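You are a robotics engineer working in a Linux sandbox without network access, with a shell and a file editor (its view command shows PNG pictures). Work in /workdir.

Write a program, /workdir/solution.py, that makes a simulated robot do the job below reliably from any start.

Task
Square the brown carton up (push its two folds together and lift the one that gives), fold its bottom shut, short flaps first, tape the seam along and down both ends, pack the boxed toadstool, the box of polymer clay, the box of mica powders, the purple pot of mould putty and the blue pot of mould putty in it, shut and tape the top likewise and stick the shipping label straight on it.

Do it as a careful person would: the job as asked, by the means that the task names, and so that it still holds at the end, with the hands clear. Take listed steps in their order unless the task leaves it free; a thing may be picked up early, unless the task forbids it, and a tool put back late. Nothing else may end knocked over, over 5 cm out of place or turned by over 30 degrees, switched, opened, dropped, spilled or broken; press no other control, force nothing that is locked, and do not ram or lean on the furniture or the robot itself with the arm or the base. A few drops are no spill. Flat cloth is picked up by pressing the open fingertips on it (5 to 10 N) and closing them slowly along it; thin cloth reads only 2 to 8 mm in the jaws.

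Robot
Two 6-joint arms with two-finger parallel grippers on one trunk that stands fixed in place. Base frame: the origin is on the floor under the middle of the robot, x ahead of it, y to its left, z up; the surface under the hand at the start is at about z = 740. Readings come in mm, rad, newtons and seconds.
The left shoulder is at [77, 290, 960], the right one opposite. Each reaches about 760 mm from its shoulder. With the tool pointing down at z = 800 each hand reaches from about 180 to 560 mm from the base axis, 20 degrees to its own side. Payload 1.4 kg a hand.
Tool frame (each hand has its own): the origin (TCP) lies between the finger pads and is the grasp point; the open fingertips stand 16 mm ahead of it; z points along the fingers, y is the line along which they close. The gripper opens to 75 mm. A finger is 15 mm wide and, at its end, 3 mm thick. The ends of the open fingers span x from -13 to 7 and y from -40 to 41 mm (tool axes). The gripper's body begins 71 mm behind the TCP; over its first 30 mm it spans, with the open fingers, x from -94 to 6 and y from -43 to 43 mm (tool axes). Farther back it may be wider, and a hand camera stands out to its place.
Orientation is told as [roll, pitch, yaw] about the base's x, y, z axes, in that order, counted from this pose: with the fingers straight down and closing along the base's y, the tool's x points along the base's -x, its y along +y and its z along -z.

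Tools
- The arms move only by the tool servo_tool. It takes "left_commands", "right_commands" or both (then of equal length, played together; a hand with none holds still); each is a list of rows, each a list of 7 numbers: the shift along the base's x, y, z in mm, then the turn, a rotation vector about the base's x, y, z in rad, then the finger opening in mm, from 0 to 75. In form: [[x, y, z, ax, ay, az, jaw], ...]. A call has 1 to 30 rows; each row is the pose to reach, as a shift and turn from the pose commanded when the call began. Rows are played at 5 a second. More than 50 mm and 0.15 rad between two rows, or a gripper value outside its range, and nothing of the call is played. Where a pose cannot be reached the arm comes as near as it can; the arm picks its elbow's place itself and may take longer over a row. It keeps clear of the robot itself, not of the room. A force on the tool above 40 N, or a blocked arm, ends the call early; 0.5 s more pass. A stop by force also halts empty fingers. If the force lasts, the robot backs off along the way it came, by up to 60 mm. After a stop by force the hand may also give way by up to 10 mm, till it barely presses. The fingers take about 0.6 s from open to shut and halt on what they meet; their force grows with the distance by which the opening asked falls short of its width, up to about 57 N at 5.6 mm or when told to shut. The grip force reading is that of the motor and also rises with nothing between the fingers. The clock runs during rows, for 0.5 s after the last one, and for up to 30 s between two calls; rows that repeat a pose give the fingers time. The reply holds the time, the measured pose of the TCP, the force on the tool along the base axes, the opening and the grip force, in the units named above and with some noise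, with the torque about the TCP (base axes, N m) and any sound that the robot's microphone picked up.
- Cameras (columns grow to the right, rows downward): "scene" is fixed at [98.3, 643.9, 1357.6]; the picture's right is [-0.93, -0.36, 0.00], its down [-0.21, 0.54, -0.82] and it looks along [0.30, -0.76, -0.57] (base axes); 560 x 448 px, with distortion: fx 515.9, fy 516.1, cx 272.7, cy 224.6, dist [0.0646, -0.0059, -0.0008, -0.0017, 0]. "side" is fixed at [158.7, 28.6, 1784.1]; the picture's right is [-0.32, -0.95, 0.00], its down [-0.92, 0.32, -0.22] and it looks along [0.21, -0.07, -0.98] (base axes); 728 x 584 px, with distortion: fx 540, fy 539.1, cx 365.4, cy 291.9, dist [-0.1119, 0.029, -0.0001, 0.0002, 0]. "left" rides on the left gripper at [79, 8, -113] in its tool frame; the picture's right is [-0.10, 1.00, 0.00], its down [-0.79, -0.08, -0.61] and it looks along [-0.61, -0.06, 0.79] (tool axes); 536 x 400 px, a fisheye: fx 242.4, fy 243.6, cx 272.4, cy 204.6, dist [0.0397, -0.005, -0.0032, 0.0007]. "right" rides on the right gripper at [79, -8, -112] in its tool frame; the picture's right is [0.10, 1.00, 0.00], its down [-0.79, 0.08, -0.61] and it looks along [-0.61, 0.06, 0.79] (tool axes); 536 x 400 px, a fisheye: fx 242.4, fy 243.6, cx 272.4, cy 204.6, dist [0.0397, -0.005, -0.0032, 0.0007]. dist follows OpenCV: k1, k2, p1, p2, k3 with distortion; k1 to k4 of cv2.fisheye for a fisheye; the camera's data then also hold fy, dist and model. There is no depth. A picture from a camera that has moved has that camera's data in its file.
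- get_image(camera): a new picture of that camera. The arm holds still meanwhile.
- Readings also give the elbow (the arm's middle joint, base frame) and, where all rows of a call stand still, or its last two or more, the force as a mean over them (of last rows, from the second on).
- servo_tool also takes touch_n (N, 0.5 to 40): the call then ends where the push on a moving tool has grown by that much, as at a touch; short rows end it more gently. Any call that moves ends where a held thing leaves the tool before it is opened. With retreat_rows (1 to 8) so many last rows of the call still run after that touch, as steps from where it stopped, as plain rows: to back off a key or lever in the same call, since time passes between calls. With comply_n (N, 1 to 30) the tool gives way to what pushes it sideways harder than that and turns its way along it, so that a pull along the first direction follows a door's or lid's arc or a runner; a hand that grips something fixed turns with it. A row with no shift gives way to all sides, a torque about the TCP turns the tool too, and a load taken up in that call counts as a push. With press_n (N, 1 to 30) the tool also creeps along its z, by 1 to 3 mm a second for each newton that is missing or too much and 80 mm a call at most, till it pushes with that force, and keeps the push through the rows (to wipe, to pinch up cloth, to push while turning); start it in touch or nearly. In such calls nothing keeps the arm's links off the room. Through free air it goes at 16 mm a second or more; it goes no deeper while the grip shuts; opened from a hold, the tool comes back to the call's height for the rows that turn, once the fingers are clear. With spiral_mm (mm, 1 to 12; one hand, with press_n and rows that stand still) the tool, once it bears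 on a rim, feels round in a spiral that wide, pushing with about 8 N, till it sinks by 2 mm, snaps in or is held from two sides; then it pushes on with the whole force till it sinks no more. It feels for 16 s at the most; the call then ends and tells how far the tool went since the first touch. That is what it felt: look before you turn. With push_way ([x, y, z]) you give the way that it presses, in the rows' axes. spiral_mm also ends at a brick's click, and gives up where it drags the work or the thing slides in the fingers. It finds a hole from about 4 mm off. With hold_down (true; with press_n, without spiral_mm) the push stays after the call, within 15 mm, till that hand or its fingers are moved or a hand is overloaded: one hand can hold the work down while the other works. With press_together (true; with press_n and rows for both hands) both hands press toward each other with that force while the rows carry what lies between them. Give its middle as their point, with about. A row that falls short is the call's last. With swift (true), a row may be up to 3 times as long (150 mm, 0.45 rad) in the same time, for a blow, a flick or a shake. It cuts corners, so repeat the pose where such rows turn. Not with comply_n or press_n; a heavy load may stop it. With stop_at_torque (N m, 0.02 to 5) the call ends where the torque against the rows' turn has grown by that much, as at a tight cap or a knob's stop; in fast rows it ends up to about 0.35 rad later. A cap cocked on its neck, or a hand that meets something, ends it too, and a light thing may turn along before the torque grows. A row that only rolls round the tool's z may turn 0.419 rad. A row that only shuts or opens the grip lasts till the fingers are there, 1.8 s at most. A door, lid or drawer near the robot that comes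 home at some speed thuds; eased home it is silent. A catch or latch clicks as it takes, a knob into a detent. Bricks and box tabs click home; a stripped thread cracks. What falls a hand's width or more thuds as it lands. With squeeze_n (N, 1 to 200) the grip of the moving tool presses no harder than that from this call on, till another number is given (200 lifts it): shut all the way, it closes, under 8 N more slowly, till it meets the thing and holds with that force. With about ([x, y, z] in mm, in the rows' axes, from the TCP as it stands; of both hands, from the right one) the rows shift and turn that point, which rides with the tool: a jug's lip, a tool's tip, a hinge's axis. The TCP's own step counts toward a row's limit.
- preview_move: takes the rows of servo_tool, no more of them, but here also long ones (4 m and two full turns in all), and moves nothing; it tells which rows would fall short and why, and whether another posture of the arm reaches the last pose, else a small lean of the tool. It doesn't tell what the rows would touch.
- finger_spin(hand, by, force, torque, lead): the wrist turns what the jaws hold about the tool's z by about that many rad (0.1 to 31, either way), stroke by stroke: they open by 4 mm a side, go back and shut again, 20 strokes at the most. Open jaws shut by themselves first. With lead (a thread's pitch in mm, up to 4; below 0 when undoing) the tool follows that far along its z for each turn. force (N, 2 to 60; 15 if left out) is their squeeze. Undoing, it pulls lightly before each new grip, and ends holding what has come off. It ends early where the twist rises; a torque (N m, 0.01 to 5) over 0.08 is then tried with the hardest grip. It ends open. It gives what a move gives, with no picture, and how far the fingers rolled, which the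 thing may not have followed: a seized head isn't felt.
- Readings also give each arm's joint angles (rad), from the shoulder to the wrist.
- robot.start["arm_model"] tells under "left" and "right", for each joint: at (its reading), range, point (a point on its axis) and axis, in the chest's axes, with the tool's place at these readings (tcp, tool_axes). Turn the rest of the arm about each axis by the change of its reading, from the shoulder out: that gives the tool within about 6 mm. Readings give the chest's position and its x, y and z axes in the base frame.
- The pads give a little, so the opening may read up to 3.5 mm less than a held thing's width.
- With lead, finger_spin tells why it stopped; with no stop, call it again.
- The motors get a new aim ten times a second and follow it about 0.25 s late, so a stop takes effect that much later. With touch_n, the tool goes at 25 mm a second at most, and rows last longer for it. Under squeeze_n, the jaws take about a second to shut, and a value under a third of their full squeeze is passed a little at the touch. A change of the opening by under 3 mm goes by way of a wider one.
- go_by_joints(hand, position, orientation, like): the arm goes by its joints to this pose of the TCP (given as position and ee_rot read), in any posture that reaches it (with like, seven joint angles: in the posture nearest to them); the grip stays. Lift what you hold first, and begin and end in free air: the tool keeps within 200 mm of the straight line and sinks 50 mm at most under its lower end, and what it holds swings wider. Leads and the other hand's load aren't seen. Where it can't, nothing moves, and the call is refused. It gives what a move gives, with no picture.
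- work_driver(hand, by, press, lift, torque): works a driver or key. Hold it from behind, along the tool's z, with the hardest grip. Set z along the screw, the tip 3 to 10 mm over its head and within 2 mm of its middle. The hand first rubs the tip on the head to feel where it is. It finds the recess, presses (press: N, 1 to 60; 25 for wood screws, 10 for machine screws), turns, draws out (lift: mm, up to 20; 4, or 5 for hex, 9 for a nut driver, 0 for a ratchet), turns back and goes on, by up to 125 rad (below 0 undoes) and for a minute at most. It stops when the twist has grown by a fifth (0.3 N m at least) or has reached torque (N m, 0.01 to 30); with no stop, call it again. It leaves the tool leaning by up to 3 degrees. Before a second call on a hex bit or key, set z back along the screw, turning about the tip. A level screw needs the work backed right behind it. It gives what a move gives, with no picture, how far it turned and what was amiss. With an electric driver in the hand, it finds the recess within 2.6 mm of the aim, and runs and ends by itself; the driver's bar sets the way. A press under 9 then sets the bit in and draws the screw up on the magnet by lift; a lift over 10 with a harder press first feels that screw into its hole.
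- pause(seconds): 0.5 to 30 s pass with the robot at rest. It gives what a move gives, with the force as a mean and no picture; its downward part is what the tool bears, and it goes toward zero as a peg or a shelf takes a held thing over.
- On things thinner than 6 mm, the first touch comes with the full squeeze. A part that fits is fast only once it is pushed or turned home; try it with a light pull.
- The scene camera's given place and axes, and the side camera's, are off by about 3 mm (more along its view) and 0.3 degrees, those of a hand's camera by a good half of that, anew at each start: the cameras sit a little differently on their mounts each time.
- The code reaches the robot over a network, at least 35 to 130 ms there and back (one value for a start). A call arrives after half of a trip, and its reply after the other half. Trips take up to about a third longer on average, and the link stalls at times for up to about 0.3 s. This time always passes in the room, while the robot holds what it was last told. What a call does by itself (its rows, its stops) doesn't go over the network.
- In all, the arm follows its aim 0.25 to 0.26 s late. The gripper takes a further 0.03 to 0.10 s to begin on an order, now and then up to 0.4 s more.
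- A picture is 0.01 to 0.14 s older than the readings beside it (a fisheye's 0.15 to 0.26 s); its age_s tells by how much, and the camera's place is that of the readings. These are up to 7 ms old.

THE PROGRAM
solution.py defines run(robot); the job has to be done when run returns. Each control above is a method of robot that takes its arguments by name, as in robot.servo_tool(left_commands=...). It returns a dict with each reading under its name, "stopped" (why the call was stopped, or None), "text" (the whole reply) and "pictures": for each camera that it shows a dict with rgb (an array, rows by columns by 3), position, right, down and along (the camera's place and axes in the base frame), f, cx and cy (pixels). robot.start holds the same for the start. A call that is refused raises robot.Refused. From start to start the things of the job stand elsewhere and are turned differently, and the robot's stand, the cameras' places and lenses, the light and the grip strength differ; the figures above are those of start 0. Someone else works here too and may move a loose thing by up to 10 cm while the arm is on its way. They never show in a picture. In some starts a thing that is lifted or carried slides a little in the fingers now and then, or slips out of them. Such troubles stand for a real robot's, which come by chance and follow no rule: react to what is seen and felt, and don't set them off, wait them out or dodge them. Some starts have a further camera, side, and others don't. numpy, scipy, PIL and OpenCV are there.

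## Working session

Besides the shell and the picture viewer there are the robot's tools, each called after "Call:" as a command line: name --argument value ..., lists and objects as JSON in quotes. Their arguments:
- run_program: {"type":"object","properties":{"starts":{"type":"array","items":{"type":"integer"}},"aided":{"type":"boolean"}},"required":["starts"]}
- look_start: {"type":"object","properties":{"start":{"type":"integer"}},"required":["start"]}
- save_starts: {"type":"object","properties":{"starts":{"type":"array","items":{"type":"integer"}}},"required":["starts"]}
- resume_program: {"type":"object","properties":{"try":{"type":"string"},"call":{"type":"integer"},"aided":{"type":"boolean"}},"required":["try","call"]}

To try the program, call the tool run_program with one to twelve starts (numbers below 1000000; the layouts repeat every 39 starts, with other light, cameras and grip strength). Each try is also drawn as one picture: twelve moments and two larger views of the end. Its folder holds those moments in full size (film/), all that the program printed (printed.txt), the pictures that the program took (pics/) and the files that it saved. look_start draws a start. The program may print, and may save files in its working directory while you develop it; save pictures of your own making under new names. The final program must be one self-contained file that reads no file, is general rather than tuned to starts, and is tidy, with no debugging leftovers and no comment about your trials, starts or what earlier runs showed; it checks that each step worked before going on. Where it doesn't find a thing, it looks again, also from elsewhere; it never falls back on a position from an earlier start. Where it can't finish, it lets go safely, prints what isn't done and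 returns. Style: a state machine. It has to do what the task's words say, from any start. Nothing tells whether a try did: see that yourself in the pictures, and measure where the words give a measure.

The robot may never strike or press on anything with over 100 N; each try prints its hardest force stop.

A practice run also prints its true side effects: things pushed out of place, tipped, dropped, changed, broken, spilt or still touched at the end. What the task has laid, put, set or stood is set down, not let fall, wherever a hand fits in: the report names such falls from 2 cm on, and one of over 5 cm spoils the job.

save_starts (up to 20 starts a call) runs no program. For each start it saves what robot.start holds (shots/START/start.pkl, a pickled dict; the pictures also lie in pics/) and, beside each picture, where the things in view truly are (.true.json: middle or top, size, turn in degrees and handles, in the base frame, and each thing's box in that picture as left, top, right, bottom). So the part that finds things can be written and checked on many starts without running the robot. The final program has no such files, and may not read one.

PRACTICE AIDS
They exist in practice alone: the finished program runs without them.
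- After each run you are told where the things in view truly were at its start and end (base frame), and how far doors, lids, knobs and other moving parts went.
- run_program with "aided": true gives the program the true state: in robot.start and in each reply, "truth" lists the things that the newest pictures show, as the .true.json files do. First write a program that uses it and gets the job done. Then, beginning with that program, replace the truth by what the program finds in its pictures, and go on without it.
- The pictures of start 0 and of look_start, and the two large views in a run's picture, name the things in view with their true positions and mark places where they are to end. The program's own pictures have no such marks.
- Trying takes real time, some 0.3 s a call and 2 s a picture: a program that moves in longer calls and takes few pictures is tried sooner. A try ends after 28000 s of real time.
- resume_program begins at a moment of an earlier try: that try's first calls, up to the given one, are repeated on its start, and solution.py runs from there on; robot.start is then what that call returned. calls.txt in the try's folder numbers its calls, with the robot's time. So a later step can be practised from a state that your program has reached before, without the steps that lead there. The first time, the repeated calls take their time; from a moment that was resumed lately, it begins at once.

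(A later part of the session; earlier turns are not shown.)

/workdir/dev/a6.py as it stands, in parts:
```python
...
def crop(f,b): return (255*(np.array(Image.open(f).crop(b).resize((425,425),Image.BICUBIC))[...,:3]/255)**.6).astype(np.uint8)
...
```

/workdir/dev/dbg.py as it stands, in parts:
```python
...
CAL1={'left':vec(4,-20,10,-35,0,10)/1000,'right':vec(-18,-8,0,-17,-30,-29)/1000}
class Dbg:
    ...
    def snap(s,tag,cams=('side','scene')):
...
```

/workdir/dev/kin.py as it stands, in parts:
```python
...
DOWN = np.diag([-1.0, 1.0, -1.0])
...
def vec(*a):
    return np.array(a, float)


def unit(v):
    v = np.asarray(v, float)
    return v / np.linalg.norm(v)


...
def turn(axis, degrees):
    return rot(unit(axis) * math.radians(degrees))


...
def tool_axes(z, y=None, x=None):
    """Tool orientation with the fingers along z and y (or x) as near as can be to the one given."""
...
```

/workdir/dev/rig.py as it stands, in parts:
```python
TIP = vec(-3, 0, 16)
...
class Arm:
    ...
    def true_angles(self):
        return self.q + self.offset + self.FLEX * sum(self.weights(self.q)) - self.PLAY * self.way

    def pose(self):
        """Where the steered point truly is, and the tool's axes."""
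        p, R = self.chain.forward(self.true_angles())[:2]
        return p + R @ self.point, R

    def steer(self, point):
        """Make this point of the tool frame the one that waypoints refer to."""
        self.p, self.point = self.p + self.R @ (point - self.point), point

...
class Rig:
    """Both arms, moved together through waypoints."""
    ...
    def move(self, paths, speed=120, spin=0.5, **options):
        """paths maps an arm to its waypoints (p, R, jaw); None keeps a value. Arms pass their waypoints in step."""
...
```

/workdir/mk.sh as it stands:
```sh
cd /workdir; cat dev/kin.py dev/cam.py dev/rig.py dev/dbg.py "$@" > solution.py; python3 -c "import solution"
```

```bash
cd /workdir; cat > dev/e5.py <<'E'
def gun_axes(t,phi):
    c,s=math.cos(math.radians(phi)),math.sin(math.radians(phi)); u=-(t*c+Z*s); v=Z*c-t*s
    return np.column_stack([u,v,np.cross(u,v)])
def run(robot):
    rig=Rig(robot); L,R=rig.arms; D=Dbg(rig)
    for a in rig.arms: a.offset=CAL1[a.side]; a.aim_q=a.true_angles(); a.p,a.R=a.pose()
    G=turn(Z,6); hub=vec(469,-378,769)+G@vec(37,9,0); Rg=turn(Y,-10)@DOWN
    g=vec(-89,-27,-14); h=hub+G@g
    rig.move({R:[(h+100*Z,G@Rg,60),(h+40*Z,)],L:[(vec(505,115,800),tool_axes(vec(.3,-.5,-.8),x=-X+Y),0)]})
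    rig.move({R:[(h,)],L:[(vec(505,115,748),None,None,-8*Z)]},speed=40)
    rig.move({R:[(None,None,0)]*4})
    R.load=(.35,TIP+Rg.T@vec(70,15,14))
    G=turn(Z,62); hub=hub-30*X; h=hub+G@g
    rig.move({R:[(R.p+20*Z,),(h+20*Z,G@Rg),(h,)]},speed=50); R.load=None
    Rg=turn(Y,-15)@turn(Z,180)@DOWN
    rig.move({R:[(None,None,70)]*4+[(h+90*Z,),(h+90*Z,turn(Z,-30)@DOWN),(h+70*Z,G@Rg),(h+40*Z,)]})
    rig.move({R:[(h,)]},speed=40); D.snap('regrasp',('right','side'))
    rig.move({R:[(None,None,0)]*4})
    R.load=(.35,TIP+Rg.T@vec(70,15,14))
    R.steer(TIP+Rg.T@vec(194,-33,13))
    rig.move({R:[(R.p+120*Z,)]},speed=80)
    t=unit([-.5,.87,0]); a=vec(540,-180,764)
    rig.move({R:[(a+130*Z,gun_axes(t,60)@Rg),(a+20*Z,)]}); D.snap('above',('side','left','right'))
    rig.move({R:[(a,None,None,-6*Z)]},speed=20); D.snap('down',('side','right'))
    for k in range(2):
        rig.move({R:[(R.p+t*50,)]},speed=40); D.snap('pull',('side','right'))
    rig.move({R:[(R.p+t*40+Z*30,None,None,0*Z)]},speed=40); D.snap('lift',('side','right'))
    rig.move({R:[(R.p+t*12-Z*30,None,None,-6*Z)]},speed=40); D.snap('down',('side','right'))
    for phi in (100,120,130,138):
        rig.move({R:[(None,gun_axes(t,phi)@Rg)]},spin=.3); D.snap('tilt%d'%phi,('side','right'))
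    rig.move({R:[(R.p+40*Z,None,None,0*Z),(R.p+80*Z,gun_axes(t,90)@Rg)]},speed=40); T=D.snap('up',('side','right','scene'))
    print([t for n,t in T.items() if 'tape' in n])
E
sh mk.sh dev/e5.py; python3 dev/dry.py 2>&1 | tail -12 | cut -c1-170
```

```text
down bbf=0 fbf=0 ftf=0 lbf=0 ltf=0 lw=2 rbf=-0 ([505, 35, 742], -90.0, 0) l d[-39.2  19.  -41.8] F[-0.  1.  0.] w0 r d[-33.9  -5.4 -37.5] F[0. 0. 0.] w0
pull bbf=0 fbf=0 ftf=0 lbf=0 ltf=0 lw=2 rbf=-0 ([505, 35, 742], -90.0, 0) l d[-39.2  19.  -41.8] F[-0.  1.  0.] w0 r d[-29.   -8.1 -32.8] F[0. 0. 0.] w0
pull bbf=0 fbf=0 ftf=0 lbf=0 ltf=0 lw=2 rbf=-0 ([505, 35, 742], -90.0, 0) l d[-39.2  19.  -41.8] F[-0.  1.  0.] w0 r d[-22.9  -8.  -27.8] F[0. 0. 0.] w0
lift bbf=0 fbf=0 ftf=0 lbf=0 ltf=0 lw=2 rbf=-0 ([505, 35, 742], -90.0, 0) l d[-39.2  19.  -41.8] F[-0.  1.  0.] w0 r d[20.1 16.3 35. ] F[0. 0. 0.] w0
down bbf=0 fbf=0 ftf=0 lbf=0 ltf=0 lw=2 rbf=-0 ([505, 35, 742], -90.0, 0) l d[-39.2  19.  -41.8] F[-0.  1.  0.] w0 r d[-21.5 -11.5 -28.7] F[0. 0. 0.] w0
tilt100 bbf=0 fbf=0 ftf=0 lbf=0 ltf=0 lw=2 rbf=-0 ([505, 35, 742], -90.0, 0) l d[-39.2  19.  -41.8] F[-0.  1.  0.] w0 r d[-15.4 -16.5 -25.8] F[0. 0. 0.] w0
tilt120 bbf=0 fbf=0 ftf=0 lbf=0 ltf=0 lw=2 rbf=-0 ([505, 35, 742], -90.0, 0) l d[-39.2  19.  -41.8] F[-0.  1.  0.] w0 r d[  0.5 -15.2 -22.5] F[0. 0. 0.] w0
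tilt130 bbf=0 fbf=0 ftf=0 lbf=0 ltf=0 lw=2 rbf=-0 ([505, 35, 742], -90.0, 0) l d[-39.2  19.  -41.8] F[-0.  1.  0.] w0 r d[  7.  -14.5 -22.9] F[0. 0. 0.] w0
tilt138 bbf=0 fbf=0 ftf=0 lbf=0 ltf=0 lw=2 rbf=-0 ([505, 35, 742], -90.0, 0) l d[-39.2  19.  -41.8] F[-0.  1.  0.] w0 r d[ 10.2 -13.4 -24. ] F[0. 0. 0.] w0
up bbf=0 fbf=0 ftf=0 lbf=0 ltf=0 lw=2 rbf=-0 ([505, 35, 742], -90.0, 0) l d[-39.2  19.  -41.8] F[-0.  1.  0.] w0 r d[30.6 12.5 43.6] F[0. 0. 0.] w0
[{'name': 'red tape gun', 'centre': [469.0, -378.0, 769.0], 'size': [307.0, 125.0, 58.0], 'yaw': 6.0, 'tilt': 0, 'foot_top_z': [740.0, 798.0], 'handles': [[377.0, -405.0,
time 52.5
```

```bash
cd /workdir && ls . dev runs pics && cat mk.sh && cat dev/kin.py dev/cam.py dev/rig.py dev/dbg.py
```

```text
.:
dev
lib0.py
mk.sh
pics
runs
shots
solution.py
start0

dev:
a2.py
a3.py
a4.py
a5.py
a6.py
a7.py
a8.py
cam.py
dbg.py
dry.py
e1.py
e2.py
e3.py
e4.py
e5.py
kin.py
m.py
rig.py

pics:
a.png
b.png

runs:
002_start1
003_start1
003_start11
004_start1
005_start1
006_start1
007_start1
008_start1
009_start1
cd /workdir; cat dev/kin.py dev/cam.py dev/rig.py dev/dbg.py "$@" > solution.py; python3 -c "import solution"
import math
import numpy as np
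import cv2
from scipy.spatial.transform import Rotation

DOWN = np.diag([-1.0, 1.0, -1.0])
X, Y, Z = np.eye(3)


def vec(*a):
    return np.array(a, float)


def unit(v):
    v = np.asarray(v, float)
    return v / np.linalg.norm(v)


def rot(v):
    """Rotation matrix of a rotation vector."""
    return cv2.Rodrigues(np.asarray(v, float))[0]


def turn(axis, degrees):
    return rot(unit(axis) * math.radians(degrees))


def rotvec(R):
    return Rotation.from_matrix(R).as_rotvec()


def tool_axes(z, y=None, x=None):
    """Tool orientation with the fingers along z and y (or x) as near as can be to the one given."""
    z = unit(z)
    if y is None:
        y = np.cross(z, x)
    y = unit(y - z * np.dot(y, z))
    return np.column_stack([np.cross(y, z), y, z])


def about(axis, angle):
    """Rotation by an angle in rad about the base's axis 0, 1 or 2."""
    c, s = math.cos(angle), math.sin(angle)
    return np.array(([[1, 0, 0], [0, c, -s], [0, s, c]], [[c, 0, s], [0, 1, 0], [-s, 0, c]],
                     [[c, -s, 0], [s, c, 0], [0, 0, 1]])[axis])


class Chain:
    """Kinematics of one arm: a turning base, three pitch joints, a wrist yaw and a roll."""
    JOINTS = [0, 1, 3, 4, 5, 6]
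    SHOULDER, UPPER, FORE, LINK = 20.0, 264.0, vec(245, 0, 60), 74.0
    WRIST = vec(-44, 0, -166.3)
    AHEAD = np.array([[0.0, 0, 1], [0, 1, 0], [-1, 0, 0]])

    def __init__(self, start, side):
        model = start["arm_model"][side]
        self.sign = 1 if side == "left" else -1
        self.q0 = np.array(model["at"])[self.JOINTS]
        self.base = vec(*model["point"][0][:2], model["point"][1][2]) + start["chest position"]
        low, high = np.array(model["range"])[self.JOINTS].T
        self.low, self.high = low + vec(0.1, 0.1, 0.36, 0.07, 0.1, 0.12), high - vec(0.1, 0.1, 0.1, 0.07, 0.1, 0.12)

    def forward(self, q):
        """The TCP, the tool's axes, and a point and the axis of each joint."""
        s = self.sign
        plane = about(2, -s * q[0])
        link = plane @ about(1, q[1] + q[2] + q[3] - math.pi / 2)
        hand = link @ about(2, s * (q[4] - math.pi / 2))
        R = hand @ about(0, -s * q[5]) @ self.AHEAD
        shoulder = self.base + self.SHOULDER * plane[:, 0]
        elbow = shoulder + plane @ vec(math.sin(q[1]), 0, math.cos(q[1])) * self.UPPER
        pitch = elbow + plane @ about(1, q[1] + q[2] - math.pi / 2) @ self.FORE
        wrist = pitch + self.LINK * link[:, 0]
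        return (wrist - R @ self.WRIST, R, np.array([self.base, shoulder, elbow, pitch, wrist, wrist]),
                np.array([-s * Z, plane[:, 1], plane[:, 1], plane[:, 1], s * link[:, 2], -s * hand[:, 0]]))

    def inverse(self, p, R):
        """Joint angles for a pose, whatever their limits; the elbow's goes below zero out of reach."""
        s = self.sign
        x, y, z = p + R @ self.WRIST - self.base
        heading = math.atan2(y, x)
        M = about(2, -heading) @ R @ self.AHEAD.T
        pitch = math.atan2(-M[2, 0], M[0, 0])
        out = math.hypot(x, y) - self.SHOULDER - self.LINK * math.cos(pitch)
        up = z + self.LINK * math.sin(pitch)
        fore, crank = math.hypot(self.FORE[0], self.FORE[2]), math.atan2(self.FORE[2], self.FORE[0])
        c = (out * out + up * up - self.UPPER ** 2 - fore ** 2) / (2 * self.UPPER * fore)
        bend = math.acos(max(c, -1)) if c < 1 else 2 * (1 - c)
        lift = math.atan2(out, up) - math.atan2(fore * math.sin(bend), self.UPPER + fore * math.cos(bend))
        return vec(-s * heading, lift, bend + crank, pitch - lift - bend - crank + math.pi / 2,
                   math.pi / 2 + s * math.asin(max(-1, min(1, M[1, 0]))), -s * math.atan2(-M[1, 2], M[1, 1]))

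    def slack(self, q):
        """The least distance (rad) of any joint from its limits."""
        return min((q - self.low).min(), (self.high - q).min())
import numpy as np, cv2


class View:
    """One picture with its camera."""

    def __init__(self, picture):
        self.rgb = np.ascontiguousarray(picture["rgb"])
        self.p = np.array(picture["position"], float)
        u, _, vt = np.linalg.svd(np.column_stack([picture[k] for k in ("right", "down", "along")]))
        self.R = u @ vt
        self.f = np.array([picture["f"], picture.get("fy", picture["f"])], float)
        self.c = np.array([picture["cx"], picture["cy"]], float)
        self.dist = np.r_[np.array(picture.get("dist", []), float), np.zeros(5)][:5]
        self.fisheye = picture.get("model") == "fisheye"

    def project(self, points):
        """Pixels of points of the base frame; far outside the picture for what the lens cannot see."""
        c = (np.asarray(points, float) - self.p) @ self.R
        k = self.dist
        if self.fisheye:
            r = np.hypot(c[..., 0], c[..., 1]) + 1e-9
            t = np.arctan2(r, c[..., 2])
            t2 = t * t
            uv = c[..., :2] * (t * (1 + t2 * (k[0] + t2 * (k[1] + t2 * (k[2] + t2 * k[3])))) / r)[..., None]
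            bad = t > 1.5
        else:
            depth = np.maximum(c[..., 2], 1e-3)
            x, y = c[..., 0] / depth, c[..., 1] / depth
            r2 = x * x + y * y
            bad = r2 > 2
            r2 = np.minimum(r2, 2)
            gain = 1 + r2 * (k[0] + r2 * (k[1] + r2 * k[4]))
            uv = np.stack([x * gain + 2 * k[2] * x * y + k[3] * (r2 + 2 * x * x),
                           y * gain + k[2] * (r2 + 2 * y * y) + 2 * k[3] * x * y], -1)
        return np.where(bad[..., None], -1e4, uv * self.f + self.c)

    def rays(self, pixels):
        uv = ((np.asarray(pixels, float) - self.c) / self.f).reshape(-1, 1, 2)
        if self.fisheye:
            xy = cv2.fisheye.undistortPoints(uv, np.eye(3), self.dist[:4])
        else:
            xy = cv2.undistortPoints(uv, np.eye(3), self.dist)
        d = np.c_[xy.reshape(-1, 2), np.ones(len(xy))] @ self.R.T
        return d / np.linalg.norm(d, axis=1, keepdims=True)

    def on_level(self, pixels, z):
        d = self.rays(pixels)
        return self.p + d * ((z - self.p[2]) / d[:, 2:])

    def sample(self, points, image=None):
        uv = self.project(points).astype(np.float32)
        return cv2.remap(self.rgb if image is None else image, uv[..., 0], uv[..., 1], cv2.INTER_LINEAR)


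TIP = vec(-3, 0, 16)


class Trouble(Exception):
    """A step did not work out."""


class Arm:
    """One arm: its model, its calibration, and the pose it was last sent to."""
    FRICTION = vec(4, 10, 9, 7, 8, 7) / 1000
    STIFFNESS = vec(80, 80, 80, 10, 10, 10)
    FLEX = vec(0, 1.4, 0.9, 3, 3, 0) / 1000
    PLAY = vec(2.5, 0.6, 0.3, 0.3, 1.3, 1) / 1000

    def __init__(self, start, side):
        self.side = side
        self.sign = 1 if side == "left" else -1
        self.chain = Chain(start, side)
        self.base = self.chain.base
        self.offset = np.zeros(6)
        self.way = np.zeros(6)
        self.trim = np.zeros(6)
        self.load = None
        self.point = TIP
        self.push = np.zeros(3)
        self.read(start)
        self.sent = self.read_pose
        self.jaw = self.width
        self.aim_q = self.true_angles()
        self.p, self.R = self.pose()

    def read(self, reply):
        s = self.side
        self.q = np.array(reply[s + "_joint angles"])[Chain.JOINTS]
        self.read_pose = (np.array(reply[s + "_position"]),
                          Rotation.from_euler("xyz", reply[s + "_ee_rot"]).as_matrix() @ DOWN)
        self.force = np.array(reply[s + "_contact_force"])
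        self.width = reply[s + "_grip_width"]

    def weights(self, q):
        """Joint torques (N m) from the arm's own weight and from what it carries."""
        p, R, o, axes = self.chain.forward(q)
        own, carried = np.zeros(6), np.zeros(6)
        for last, mass, at in ((1, 1.3, (o[1] + o[2]) / 2), (2, 1.0, (o[2] + o[3]) / 2), (3, 0.45, (o[3] + o[4]) / 2),
                               (4, 0.4, o[5]), (5, 0.6, p + R @ vec(-44, 0, -100))):
            own[:last + 1] += (np.cross(at - o, -0.0098 * mass * Z) * axes).sum(1)[:last + 1]
        if self.load is not None:
            mass, at = self.load
            carried = (np.cross(p + R @ at - o, -0.0098 * mass * Z) * axes).sum(1)
        return own, carried

    def true_angles(self):
        return self.q + self.offset + self.FLEX * sum(self.weights(self.q)) - self.PLAY * self.way

    def pose(self):
        """Where the steered point truly is, and the tool's axes."""
        p, R = self.chain.forward(self.true_angles())[:2]
        return p + R @ self.point, R

    def steer(self, point):
        """Make this point of the tool frame the one that waypoints refer to."""
        self.p, self.point = self.p + self.R @ (point - self.point), point

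    def command(self, p, R, push):
        """The pose to send so that the tool truly comes to p, R and pushes there with that force."""
        q = self.chain.inverse(p - R @ self.point, R)
        if self.chain.slack(q - self.offset) < -0.03:
            raise Trouble(f"the {self.side} hand cannot reach {p.round()} {q.round(2).tolist()}")
        self.way = np.clip(self.way + (q - self.aim_q) / 0.004, -1, 1)
        self.aim_q = q
        own, carried = self.weights(q)
        _, _, o, axes = self.chain.forward(q)
        carried = carried - (np.cross(p - o, push) * axes).sum(1) / 1000
        q = (q - self.offset - self.FLEX * (own + carried) + (self.FRICTION + self.PLAY) * self.way
             - carried / self.STIFFNESS + self.trim)
        return self.chain.forward(np.clip(q, self.chain.low - 0.02, self.chain.high + 0.02))[:2]


class Rig:
    """Both arms, moved together through waypoints."""

    def __init__(self, robot):
        self.robot = robot
        self.left, self.right = self.arms = [Arm(robot.start, s) for s in ("left", "right")]

    def take(self, reply):
        for arm in self.arms:
            arm.read(reply)
        return reply

    def move(self, paths, speed=120, spin=0.5, **options):
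        """paths maps an arm to its waypoints (p, R, jaw); None keeps a value. Arms pass their waypoints in step."""
        rows = {arm: [] for arm in paths}
        last = {arm: (arm.p, arm.R, arm.jaw, arm.push) for arm in paths}
        for i in range(max(map(len, paths.values()))):
            legs, count = {}, 1
            for arm, path in paths.items():
                goal = (tuple(path[min(i, len(path) - 1)]) + (None,) * 3)[:4]
                goal = [old if new is None else new for old, new in zip(last[arm], goal)]
                legs[arm] = last[arm], goal[0] - last[arm][0], rotvec(goal[1] @ last[arm][1].T), goal[2] - last[arm][2], goal[3] - last[arm][3]
                count = max(count, math.ceil(5 * max(np.linalg.norm(legs[arm][1]) / speed, np.linalg.norm(legs[arm][2]) / spin)))
                last[arm] = goal
            for arm, ((p, R, jaw, push), shift, twist, opening, more) in legs.items():
                for t in np.arange(1, count + 1) / count:
                    rows[arm].append(arm.command(p + t * shift, rot(t * twist) @ R, push + t * more) + (jaw + t * opening,))
        for arm in paths:
            arm.p, arm.R, arm.jaw, arm.push = last[arm]
        return self.play(rows, **options)

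    def play(self, rows, **options):
        arms = list(rows)
        queue = list(zip(*rows.values()))
        while queue:
            batch, before = [], [arm.sent for arm in arms]
            while queue and len(batch) < 30:
                row = queue[0]
                steps = [(p - p0, rotvec(R @ R0.T)) for (p, R, _), (p0, R0) in zip(row, before)]
                if any(np.linalg.norm(d) > 48 or np.linalg.norm(w) > 0.13 for d, w in steps):
                    queue.insert(0, [(p0 + d / 2, rot(w / 2) @ R0, r[2]) for (d, w), (p0, R0), r in zip(steps, before, row)])
                    continue
                if any(np.linalg.norm(rotvec(r[1] @ arm.sent[1].T)) > 1.5 for r, arm in zip(row, arms)):
                    break
                batch.append(queue.pop(0))
                before = [r[:2] for r in row]
            commands = {arm.side + "_commands": [[*map(float, row[k][0] - arm.sent[0]), *map(float, rotvec(row[k][1] @ arm.sent[1].T)),
                                                  float(np.clip(row[k][2], 0, 75))] for row in batch] for k, arm in enumerate(arms)}
            reply = self.take(self.robot.servo_tool(**commands, **options))
            for arm, pose in zip(arms, before):
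                arm.sent = pose
            extra = [l for l in reply['text'].split('\n') if not l.startswith(('time', 'left_', 'right_', 'chest', 'left joints', 'right joints', 'stops so', 'stopped'))]
            if extra or reply["stopped"]: print('NOTE', reply['time'], reply["stopped"], extra)
            if reply["stopped"]:
                for arm in arms:
                    arm.sent = arm.read_pose
                    arm.aim_q = arm.true_angles()
                    arm.p, arm.R = arm.pose()
                    arm.push = np.zeros(3)
                break
        return reply

import pickle
np.set_printoptions(precision=1,suppress=True,linewidth=200)
CAL1={'left':vec(4,-20,10,-35,0,10)/1000,'right':vec(-18,-8,0,-17,-30,-29)/1000}
class Dbg:
    def __init__(s,rig):
        s.rig=rig; s.robot=rig.robot; s.T={}; s.n=0; s.upd(s.robot.start)
    def upd(s,r):
        seen={}
        for t in r.get('truth',[]):
            n=t['name'].replace('brown carton ','')
            if n in seen and 'pot' in n: n+='2'
            seen[n]=t
        s.T.update(seen); return seen
    def snap(s,tag,cams=('side','scene')):
        seen={}
        for c in cams:
            r=s.robot.get_image(camera=c); seen.update(s.upd(r))
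            cv2.imwrite(f's{s.n:02d}_{tag}_{c}.png',r['pictures'][c]['rgb'][...,::-1])
        s.n+=1
        c=seen.get('brown carton')
        print(tag,' '.join('%s=%g'%(''.join(w[0] for w in n.split()),t['now']) for n,t in sorted(seen.items()) if 'now' in t), (np.int_(c['centre']).tolist(),c['yaw'],c['tilt']) if c else '', *['%s d%s F%s w%.0f'%(a.side[0],a.pose()[0]-a.p,a.force.round(),a.width) for a in s.rig.arms])
        return seen
```

```bash
cd /workdir && cat dev/e5.py && cat dev/e3.py && cat dev/dry.py
```

```text
def gun_axes(t,phi):
    c,s=math.cos(math.radians(phi)),math.sin(math.radians(phi)); u=-(t*c+Z*s); v=Z*c-t*s
    return np.column_stack([u,v,np.cross(u,v)])
def run(robot):
    rig=Rig(robot); L,R=rig.arms; D=Dbg(rig)
    for a in rig.arms: a.offset=CAL1[a.side]; a.aim_q=a.true_angles(); a.p,a.R=a.pose()
    G=turn(Z,6); hub=vec(469,-378,769)+G@vec(37,9,0); Rg=turn(Y,-10)@DOWN
    g=vec(-89,-27,-14); h=hub+G@g
    rig.move({R:[(h+100*Z,G@Rg,60),(h+40*Z,)],L:[(vec(505,115,800),tool_axes(vec(.3,-.5,-.8),x=-X+Y),0)]})
    rig.move({R:[(h,)],L:[(vec(505,115,748),None,None,-8*Z)]},speed=40)
    rig.move({R:[(None,None,0)]*4})
    R.load=(.35,TIP+Rg.T@vec(70,15,14))
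    G=turn(Z,62); hub=hub-30*X; h=hub+G@g
    rig.move({R:[(R.p+20*Z,),(h+20*Z,G@Rg),(h,)]},speed=50); R.load=None
    Rg=turn(Y,-15)@turn(Z,180)@DOWN
    rig.move({R:[(None,None,70)]*4+[(h+90*Z,),(h+90*Z,turn(Z,-30)@DOWN),(h+70*Z,G@Rg),(h+40*Z,)]})
    rig.move({R:[(h,)]},speed=40); D.snap('regrasp',('right','side'))
    rig.move({R:[(None,None,0)]*4})
    R.load=(.35,TIP+Rg.T@vec(70,15,14))
    R.steer(TIP+Rg.T@vec(194,-33,13))
    rig.move({R:[(R.p+120*Z,)]},speed=80)
    t=unit([-.5,.87,0]); a=vec(540,-180,764)
    rig.move({R:[(a+130*Z,gun_axes(t,60)@Rg),(a+20*Z,)]}); D.snap('above',('side','left','right'))
    rig.move({R:[(a,None,None,-6*Z)]},speed=20); D.snap('down',('side','right'))
    for k in range(2):
        rig.move({R:[(R.p+t*50,)]},speed=40); D.snap('pull',('side','right'))
    rig.move({R:[(R.p+t*40+Z*30,None,None,0*Z)]},speed=40); D.snap('lift',('side','right'))
    rig.move({R:[(R.p+t*12-Z*30,None,None,-6*Z)]},speed=40); D.snap('down',('side','right'))
    for phi in (100,120,130,138):
        rig.move({R:[(None,gun_axes(t,phi)@Rg)]},spin=.3); D.snap('tilt%d'%phi,('side','right'))
    rig.move({R:[(R.p+40*Z,None,None,0*Z),(R.p+80*Z,gun_axes(t,90)@Rg)]},speed=40); T=D.snap('up',('side','right','scene'))
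    print([t for n,t in T.items() if 'tape' in n])
def run(robot):
    rig=Rig(robot); L,R=rig.arms; D=Dbg(rig)
    for a in rig.arms: a.offset=CAL1[a.side]; a.aim_q=a.true_angles(); a.p,a.R=a.pose()
    x=505; yl=140
    RL=tool_axes(vec(0,-.57,-.82),x=-X); RR=tool_axes(vec(0,.55,-.8),x=-X)
    rig.move({L:[(vec(x,yl+12,860),RL,0),(vec(x,yl+12,750),)],R:[(vec(x,yl-372,860),RR,10),(vec(x,yl-372,750),)]})
    rig.move({L:[(vec(x,yl+12,740),None,None,-4*Z)],R:[(vec(x,yl-372,745),None,None,-4*Z)]},speed=30)
    D.snap('down',())
    rig.move({L:[(vec(x,yl+3,740),None,None,-4*Z-4*Y)],R:[(vec(x,yl-360,745),None,None,-4*Z+8*Y)]},speed=10)
    D.snap('p',('side',))
    rig.move({R:[(vec(x,yl-360,765),None,None,8*Y)]},speed=20)
    D.snap('lift',('side','right','left'))
    for f in (15,20,25,30,34):
        rig.move({L:[(None,None,None,-Y*(f-4)-6*Z)],R:[(vec(x,yl-360,755+f),None,None,Y*f-Z*f*.08)]},speed=4)
        T=D.snap('push%d'%f,('side',))
        if D.T['left wall']['now']>8: break
    def arc(a): return (vec(x,yl-210-150*math.cos(math.radians(a))-3,742+150*math.sin(math.radians(a))-min(a,60)/4),None,None,Y*2)
    rig.move({R:[arc(30)],L:[(None,None,None,-2*Y-4*Z)]},speed=40)
    D.snap('a30')
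    rig.move({R:[arc(a) for a in range(35,91,5)]},speed=60)
    D.snap('a90')
    rig.move({R:[(R.p-Y*60,None,None,0*Y)],L:[(None,None,None,0*Y)]},speed=60)
    D.snap('rel')
    robot.pause(seconds=10)
    D.snap('rel10')
import sys,pickle,os,numpy as np
sys.path.insert(0,'/workdir'); import solution as S
class Fake:
    class Refused(Exception): pass
    def __init__(s,n):
        s.start=pickle.load(open(f'/workdir/shots/{n}/start.pkl','rb'))
        from lib0 import truth
        s.start['truth']=truth(n); s.r=dict(s.start); s.r['text']='time'
        s.ch={k:S.Chain(s.start,k) for k in ('left','right')}
        s.cmd={k:s.ch[k].forward(s.ch[k].q0)[:2] for k in s.ch}; s.q={k:s.ch[k].q0 for k in s.ch}
    def servo_tool(s,**k):
        for a in s.ch:
            if a+'_commands' in k:
                p,R=s.cmd[a]
                for row in k[a+'_commands']:
                    s.cmd[a]=(p+row[:3],S.rot(row[3:6])@R); s.q[a]=s.ch[a].inverse(*s.cmd[a])
                s.r[a+'_joint angles']=np.insert(s.q[a],2,0); s.r[a+'_grip_width']=row[6]; s.r[a+'_position']=s.cmd[a][0]
                s.r[a+'_ee_rot']=S.Rotation.from_matrix(s.cmd[a][1]@S.DOWN).as_euler('xyz'); n=len(k[a+'_commands'])
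        s.r['time']+=n/5+.5
        return dict(s.r)
    def pause(s,seconds): return dict(s.r)
    def get_image(s,camera): return dict(s.r)
f=Fake(int(sys.argv[1]) if len(sys.argv)>1 else 1); os.makedirs('/tmp/dry',exist_ok=True); os.chdir('/tmp/dry')
S.run(f); print('time',f.r['time'])
```

Call:
run_program --starts '[1]' --aided true

```text
start 1: the program ran to its end; ended at 59 s after 49 calls; force stops 0; side effects: pk carton left is still touched; pk gun is still touched; picture: runs/010_start1/film.png
truly, at the start (base frame, mm): brown carton middle [505.0, 35.0, 742.0], turned -90.0 degrees; boxed toadstool middle [611.0, 346.0, 761.0], turned 155.0 degrees; brown carton inside top [460.0, 35.0, 818.0], turned -90.0 degrees; box of polymer clay middle [553.0, 222.0, 757.0], turned -32.0 degrees; box of mica powders middle [638.0, 186.0, 756.0], turned -100.0 degrees; pot of mould putty middle [460.0, 227.0, 761.0], turned 107.0 degrees; pot of mould putty middle [417.0, 336.0, 761.0], turned 16.0 degrees; shipping label middle [675.0, -285.0, 815.0], turned -90.0 degrees; brown carton left bottom flap middle [420.0, 65.0, 748.0], turned to 0.0 degrees (shut 90.0, open 0.0); red tape gun middle [469.0, -378.0, 769.0], turned 6.0 degrees; brown carton front bottom flap middle [416.0, 35.0, 742.0], turned to 0.0 degrees (shut 90.0, open 0.0); brown carton left wall middle [505.0, 65.0, 748.0], turned to 2.0 degrees (shut 90.0, open 0.0); brown carton left top flap middle [590.0, 65.0, 748.0], turned to 0.0 degrees (shut 90.0, open 0.0); brown carton right bottom flap middle [420.0, -145.0, 744.0], turned to -0.0 degrees (shut 90.0, open 0.0); brown carton front top flap middle [594.0, 35.0, 742.0], turned to 0.0 degrees (shut 90.0, open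 0.0); brown carton back bottom flap middle [416.0, -115.0, 751.0], turned to 0.0 degrees (shut 90.0, open 0.0)
truly, at the end (base frame, mm): brown carton middle [508.0, 32.0, 742.0], turned -91.0 degrees; boxed toadstool middle [611.0, 346.0, 761.0], turned 155.0 degrees; brown carton inside top [463.0, 33.0, 818.0], turned -91.0 degrees; box of polymer clay middle [553.0, 222.0, 757.0], turned -32.0 degrees; box of mica powders middle [638.0, 186.0, 756.0], turned -100.0 degrees; pot of mould putty middle [460.0, 227.0, 761.0], turned 107.0 degrees; pot of mould putty middle [417.0, 336.0, 761.0], turned 16.0 degrees; shipping label middle [675.0, -285.0, 815.0], turned -90.0 degrees; brown carton left wall middle [508.0, 62.0, 748.0], turned to 2.0 degrees (shut 90.0, open 0.0); red tape gun middle [481.0, -87.0, 981.0], turned -53.0 degrees; brown carton left bottom flap middle [423.0, 63.0, 748.0], turned to 0.0 degrees (shut 90.0, open 0.0); brown carton front bottom flap middle [419.0, 33.0, 742.0], turned to 0.1 degrees (shut 90.0, open 0.0); brown carton left top flap middle [593.0, 61.0, 748.0], turned to 0.0 degrees (shut 90.0, open 0.0); brown carton front top flap middle [597.0, 31.0, 742.0], turned to 0.0 degrees (shut 90.0, open 0.0); brown carton back wall middle [506.0, -118.0, 751.0], turned to 178.0 degrees (shut 90.0, open 0.0); brown carton back bottom flap middle [417.0, -117.0, 751.0], turned to 0.4 degrees (shut 90.0, open 0.0)
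truly, parts that move: brown carton left bottom flap turns from 90 (shut) to 0 (open) degrees: 0 at the start, 0 to 0 on the way, 0 at the end; brown carton front bottom flap turns from 90 (shut) to 0 (open) degrees: 0 at the start, 0 to 0.1 on the way, 0.1 at the end; brown carton left wall turns from 90 (shut) to 0 (open) degrees: 2 at the start, 2 to 2 on the way, 2 at the end; brown carton left top flap turns from 90 (shut) to 0 (open) degrees: 0 at the start, 0 to 0 on the way, 0 at the end; brown carton right bottom flap turns from 90 (shut) to 0 (open) degrees: -0 at the start, -0 to -0 on the way, -0 at the end; brown carton front top flap turns from 90 (shut) to 0 (open) degrees: 0 at the start, 0 to 0 on the way, 0 at the end; brown carton back bottom flap turns from 90 (shut) to 0 (open) degrees: 0 at the start, 0 to 0.4 on the way, 0.4 at the end; brown carton back wall turns from 90 (shut) to 0 (open) degrees: 178 at the start, 178 to 178 on the way, 178 at the end
regrasp bbf=0 bw=178 fbf=0.1 ftf=-0 lbf=0 ltf=0 lw=2 ([506, 34, 742], -90.0, 0) l d[-20.2   6.3  -0.6] F[-5.  3. 15.] w0 r d[-0.4 -0.1 -0.1] F[0. 0. 2.] w70
above bbf=0 bw=178 fbf=0.1 ftf=-0 lbf=0 ltf=0 lw=2 ([507, 33, 742], -90.0, 0) l d[-19.2   6.6  -1. ] F[-4.  2. 15.] w0 r d[-10.8   0.5 -10.9] F[ 0. -1. -0.] w22
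down bbf=0 bw=178 fbf=0.1 ftf=0 lbf=0 ltf=0 lw=2 ([507, 33, 742], -91.0, 0) l d[-18.8   6.5  -0.9] F[-5.  3. 16.] w0 r d[-8.7  2.5 -8. ] F[0. 1. 6.] w22
pull bbf=0 bw=178 fbf=0.1 ftf=0 lbf=0 ltf=0 lw=2 ([507, 33, 742], -91.0, 0) l d[-18.9   6.2  -0.8] F[-4.  3. 15.] w0 r d[ -5.6 -11.2  -6.5] F[-3. -4.  3.] w22
pull bbf=0 bw=178 fbf=0.1 ftf=0 lbf=0 ltf=0 lw=2 ([507, 33, 742], -91.0, 0) l d[-18.4   6.   -0.6] F[-4.  2. 15.] w0 r d[ -3.1 -12.1  -6. ] F[-2. -3.  3.] w22
lift bbf=0 bw=178 fbf=0.1 ftf=0 lbf=0 ltf=0 lw=2 ([507, 32, 742], -91.0, 0) l d[-18.4   6.   -0.6] F[-4.  3. 15.] w0 r d[-6.5 -1.3 -7.2] F[-2. -4. -6.] w22
down bbf=0.4 bw=178 fbf=0.1 ftf=0 lbf=0 ltf=0 lw=2 ([507, 32, 742], -91.0, 0) l d[-18.4   6.   -0.6] F[-4.  2. 15.] w0 r d[-4.3 -4.4 -5.3] F[ 0. -1.  3.] w22
tilt100 bbf=0.4 bw=178 fbf=0.1 ftf=0 lbf=0 ltf=0 lw=2 ([508, 32, 742], -91.0, 0) l d[-18.4   6.   -1. ] F[-4.  3. 16.] w0 r d[-1.2 -4.9 -5.9] F[-2.  0.  4.] w22
tilt120 btf=0 bw=178 fbf=0.1 ftf=0 lbf=0 ltf=0 lw=2 ([508, 32, 742], -91.0, 0) l d[-18.4   6.   -1. ] F[-4.  3. 15.] w0 r d[ 1.  -4.5 -6.1] F[-3.  1.  5.] w22
tilt130 btf=0 bw=178 fbf=0.1 ftf=0 lbf=0 ltf=0 lw=2 rw=2 ([508, 32, 742], -91.0, 0) l d[-18.5   6.   -1. ] F[-4.  4. 15.] w0 r d[ 0.6 -3.9 -6.2] F[-5. -0.  4.] w22
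tilt138 fbf=0.1 ftf=0 lbf=0 ltf=0 lw=2 rtf=-0 rw=2 ([508, 32, 742], -91.0, 0) l d[-18.    5.8  -0.9] F[-4.  3. 15.] w0 r d[ 7.8 -4.7  2.1] F[-8. -2. 10.] w22
up bbf=0.4 bw=178 fbf=0.1 ftf=0 lbf=0 ltf=0 lw=2 ([508, 32, 742], -91.0, 0) l d[-18.1   5.5  -0.8] F[-4.  4. 15.] w0 r d[-5.8 -2.4 -8.3] F[ 4.  1. -6.] w22
[{'name': 'red tape gun', 'centre': [481.0, -87.0, 981.0], 'size': [307.0, 125.0, 58.0], 'yaw': -53.0, 'tilt': 90, 'foot_top_z': [827.0, 1135.0], 'handles': [[472.0, -71.0, 1074.0]]}]
```

```bash
cd /workdir && ls runs/010_start1 && cat dev/m.py && python3 dev/m.py pics/a.png 3 1 runs/010_start1/s0[1-9]*_right.png
```

```text
calls.txt
film
film.png
pics
printed.txt
s00_regrasp_right.png
s00_regrasp_side.png
s01_above_left.png
s01_above_right.png
s01_above_side.png
s02_down_right.png
s02_down_side.png
s03_pull_right.png
s03_pull_side.png
s04_pull_right.png
s04_pull_side.png
s05_lift_right.png
s05_lift_side.png
s06_down_right.png
s06_down_side.png
s07_tilt100_right.png
s07_tilt100_side.png
s08_tilt120_right.png
s08_tilt120_side.png
s09_tilt130_right.png
s09_tilt130_side.png
s10_tilt138_right.png
s10_tilt138_side.png
s11_up_right.png
s11_up_scene.png
s11_up_side.png
solution.py
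import sys,glob
from PIL import Image,ImageDraw
# usage: m.py out cols scale files...
out=sys.argv[1]; cols=int(sys.argv[2]); sc=float(sys.argv[3]); fs=sys.argv[4:]
ims=[Image.open(f).convert('RGB') for f in fs]
w=int(max(i.width for i in ims)*sc); h=int(max(i.height for i in ims)*sc)
W=Image.new('RGB',(w*cols,h*((len(ims)+cols-1)//cols)))
for k,(i,f) in enumerate(zip(ims,fs)):
    i=i.resize((int(i.width*sc),int(i.height*sc)),Image.LANCZOS); ImageDraw.Draw(i).text((3,3),f.split('/')[-1],fill=(255,255,0))
    W.paste(i,((k%cols)*w,(k//cols)*h))
W.save(out)
```

View /workdir/pics/a.png

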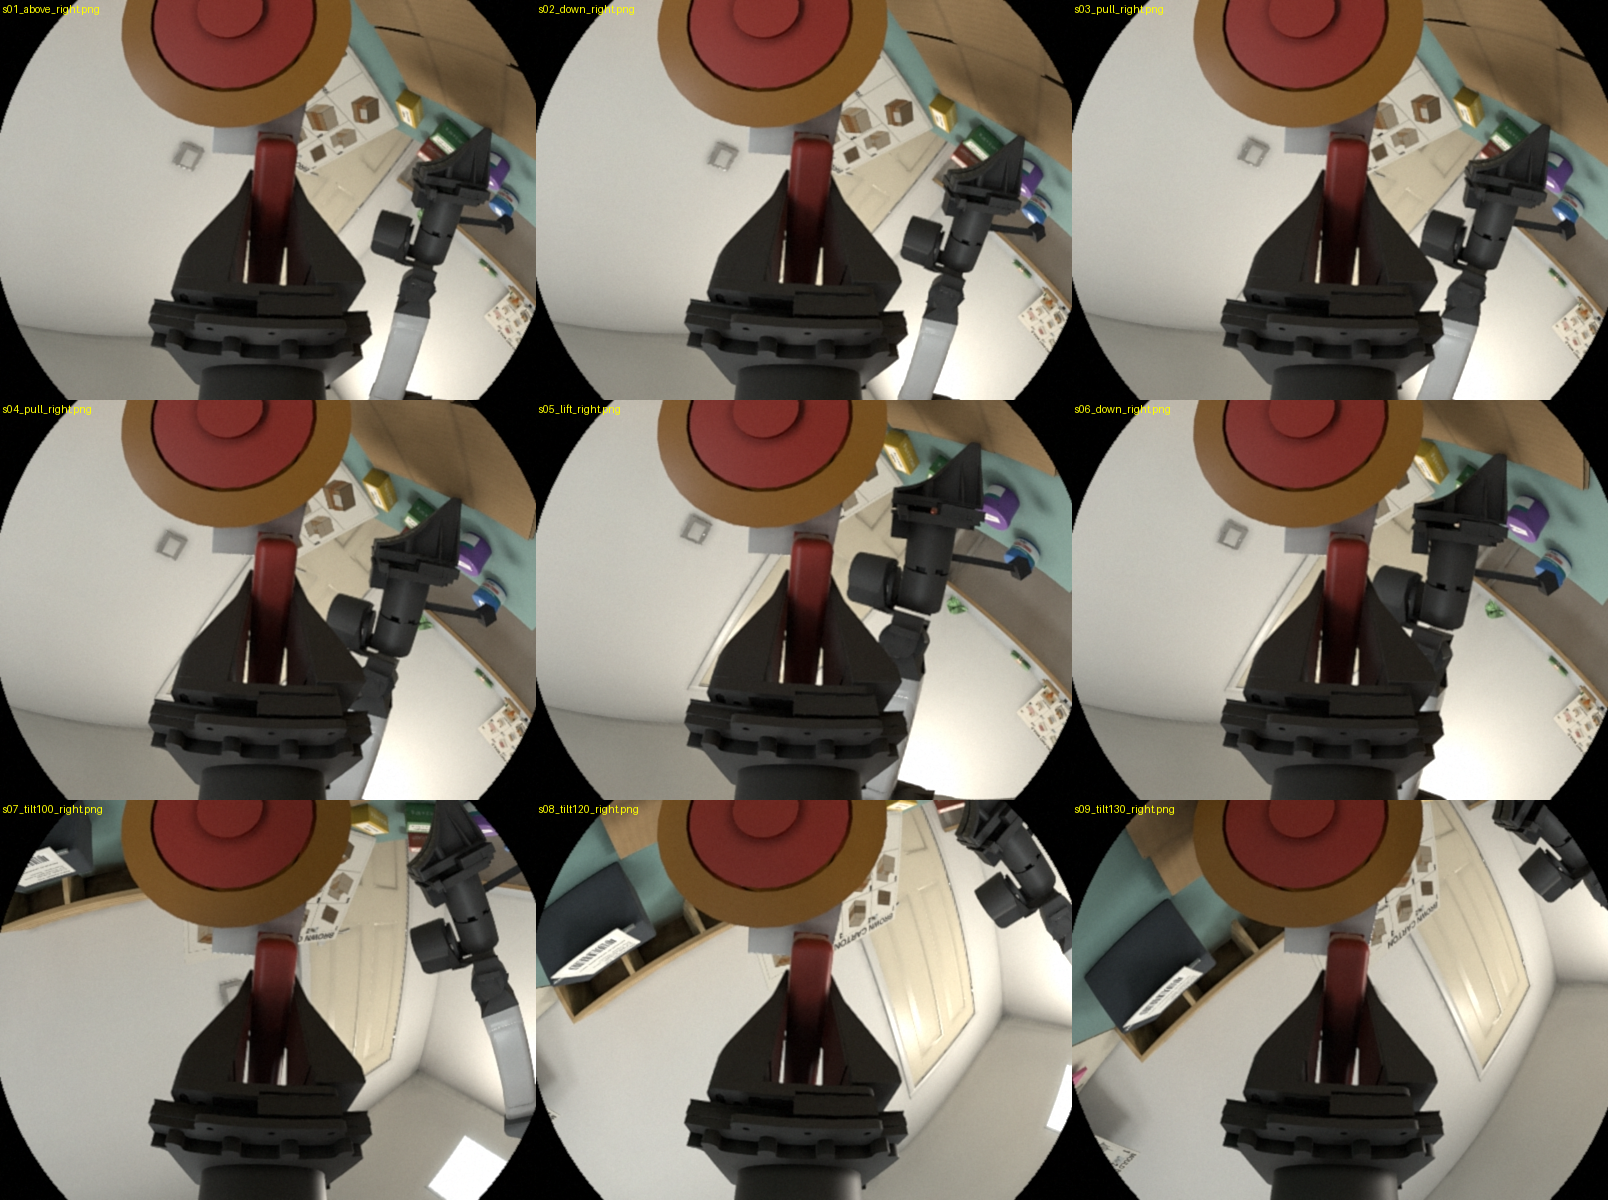

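```bash
cd /workdir && cat > dev/c.py <<'E'
import sys
from PIL import Image,ImageDraw
# usage: c.py out cols scale l,t,r,b files...
out=sys.argv[1]; cols=int(sys.argv[2]); sc=float(sys.argv[3]); box=tuple(map(int,sys.argv[4].split(','))); fs=sys.argv[5:]
ims=[Image.open(f).convert('RGB').crop(box) for f in fs]
w=int(max(i.width for i in ims)*sc); h=int(max(i.height for i in ims)*sc)
W=Image.new('RGB',(w*cols,h*((len(ims)+cols-1)//cols)))
for k,(i,f) in enumerate(zip(ims,fs)):
    i=i.resize((int(i.width*sc),int(i.height*sc)),Image.LANCZOS); ImageDraw.Draw(i).text((3,3),f.split('/')[-1],fill=(255,255,0))
    W.paste(i,((k%cols)*w,(k//cols)*h))
W.save(out)
E
python3 dev/c.py pics/a.png 4 1.6 270,110,510,330 runs/010_start1/s0[245679]*_side.png runs/010_start1/s1*_side.png; python3 dev/m.py pics/b.png 2 1.3 runs/010_start1/s11_up_scene.png runs/010_start1/s01_above_left.png
```

```text
(no output)
```

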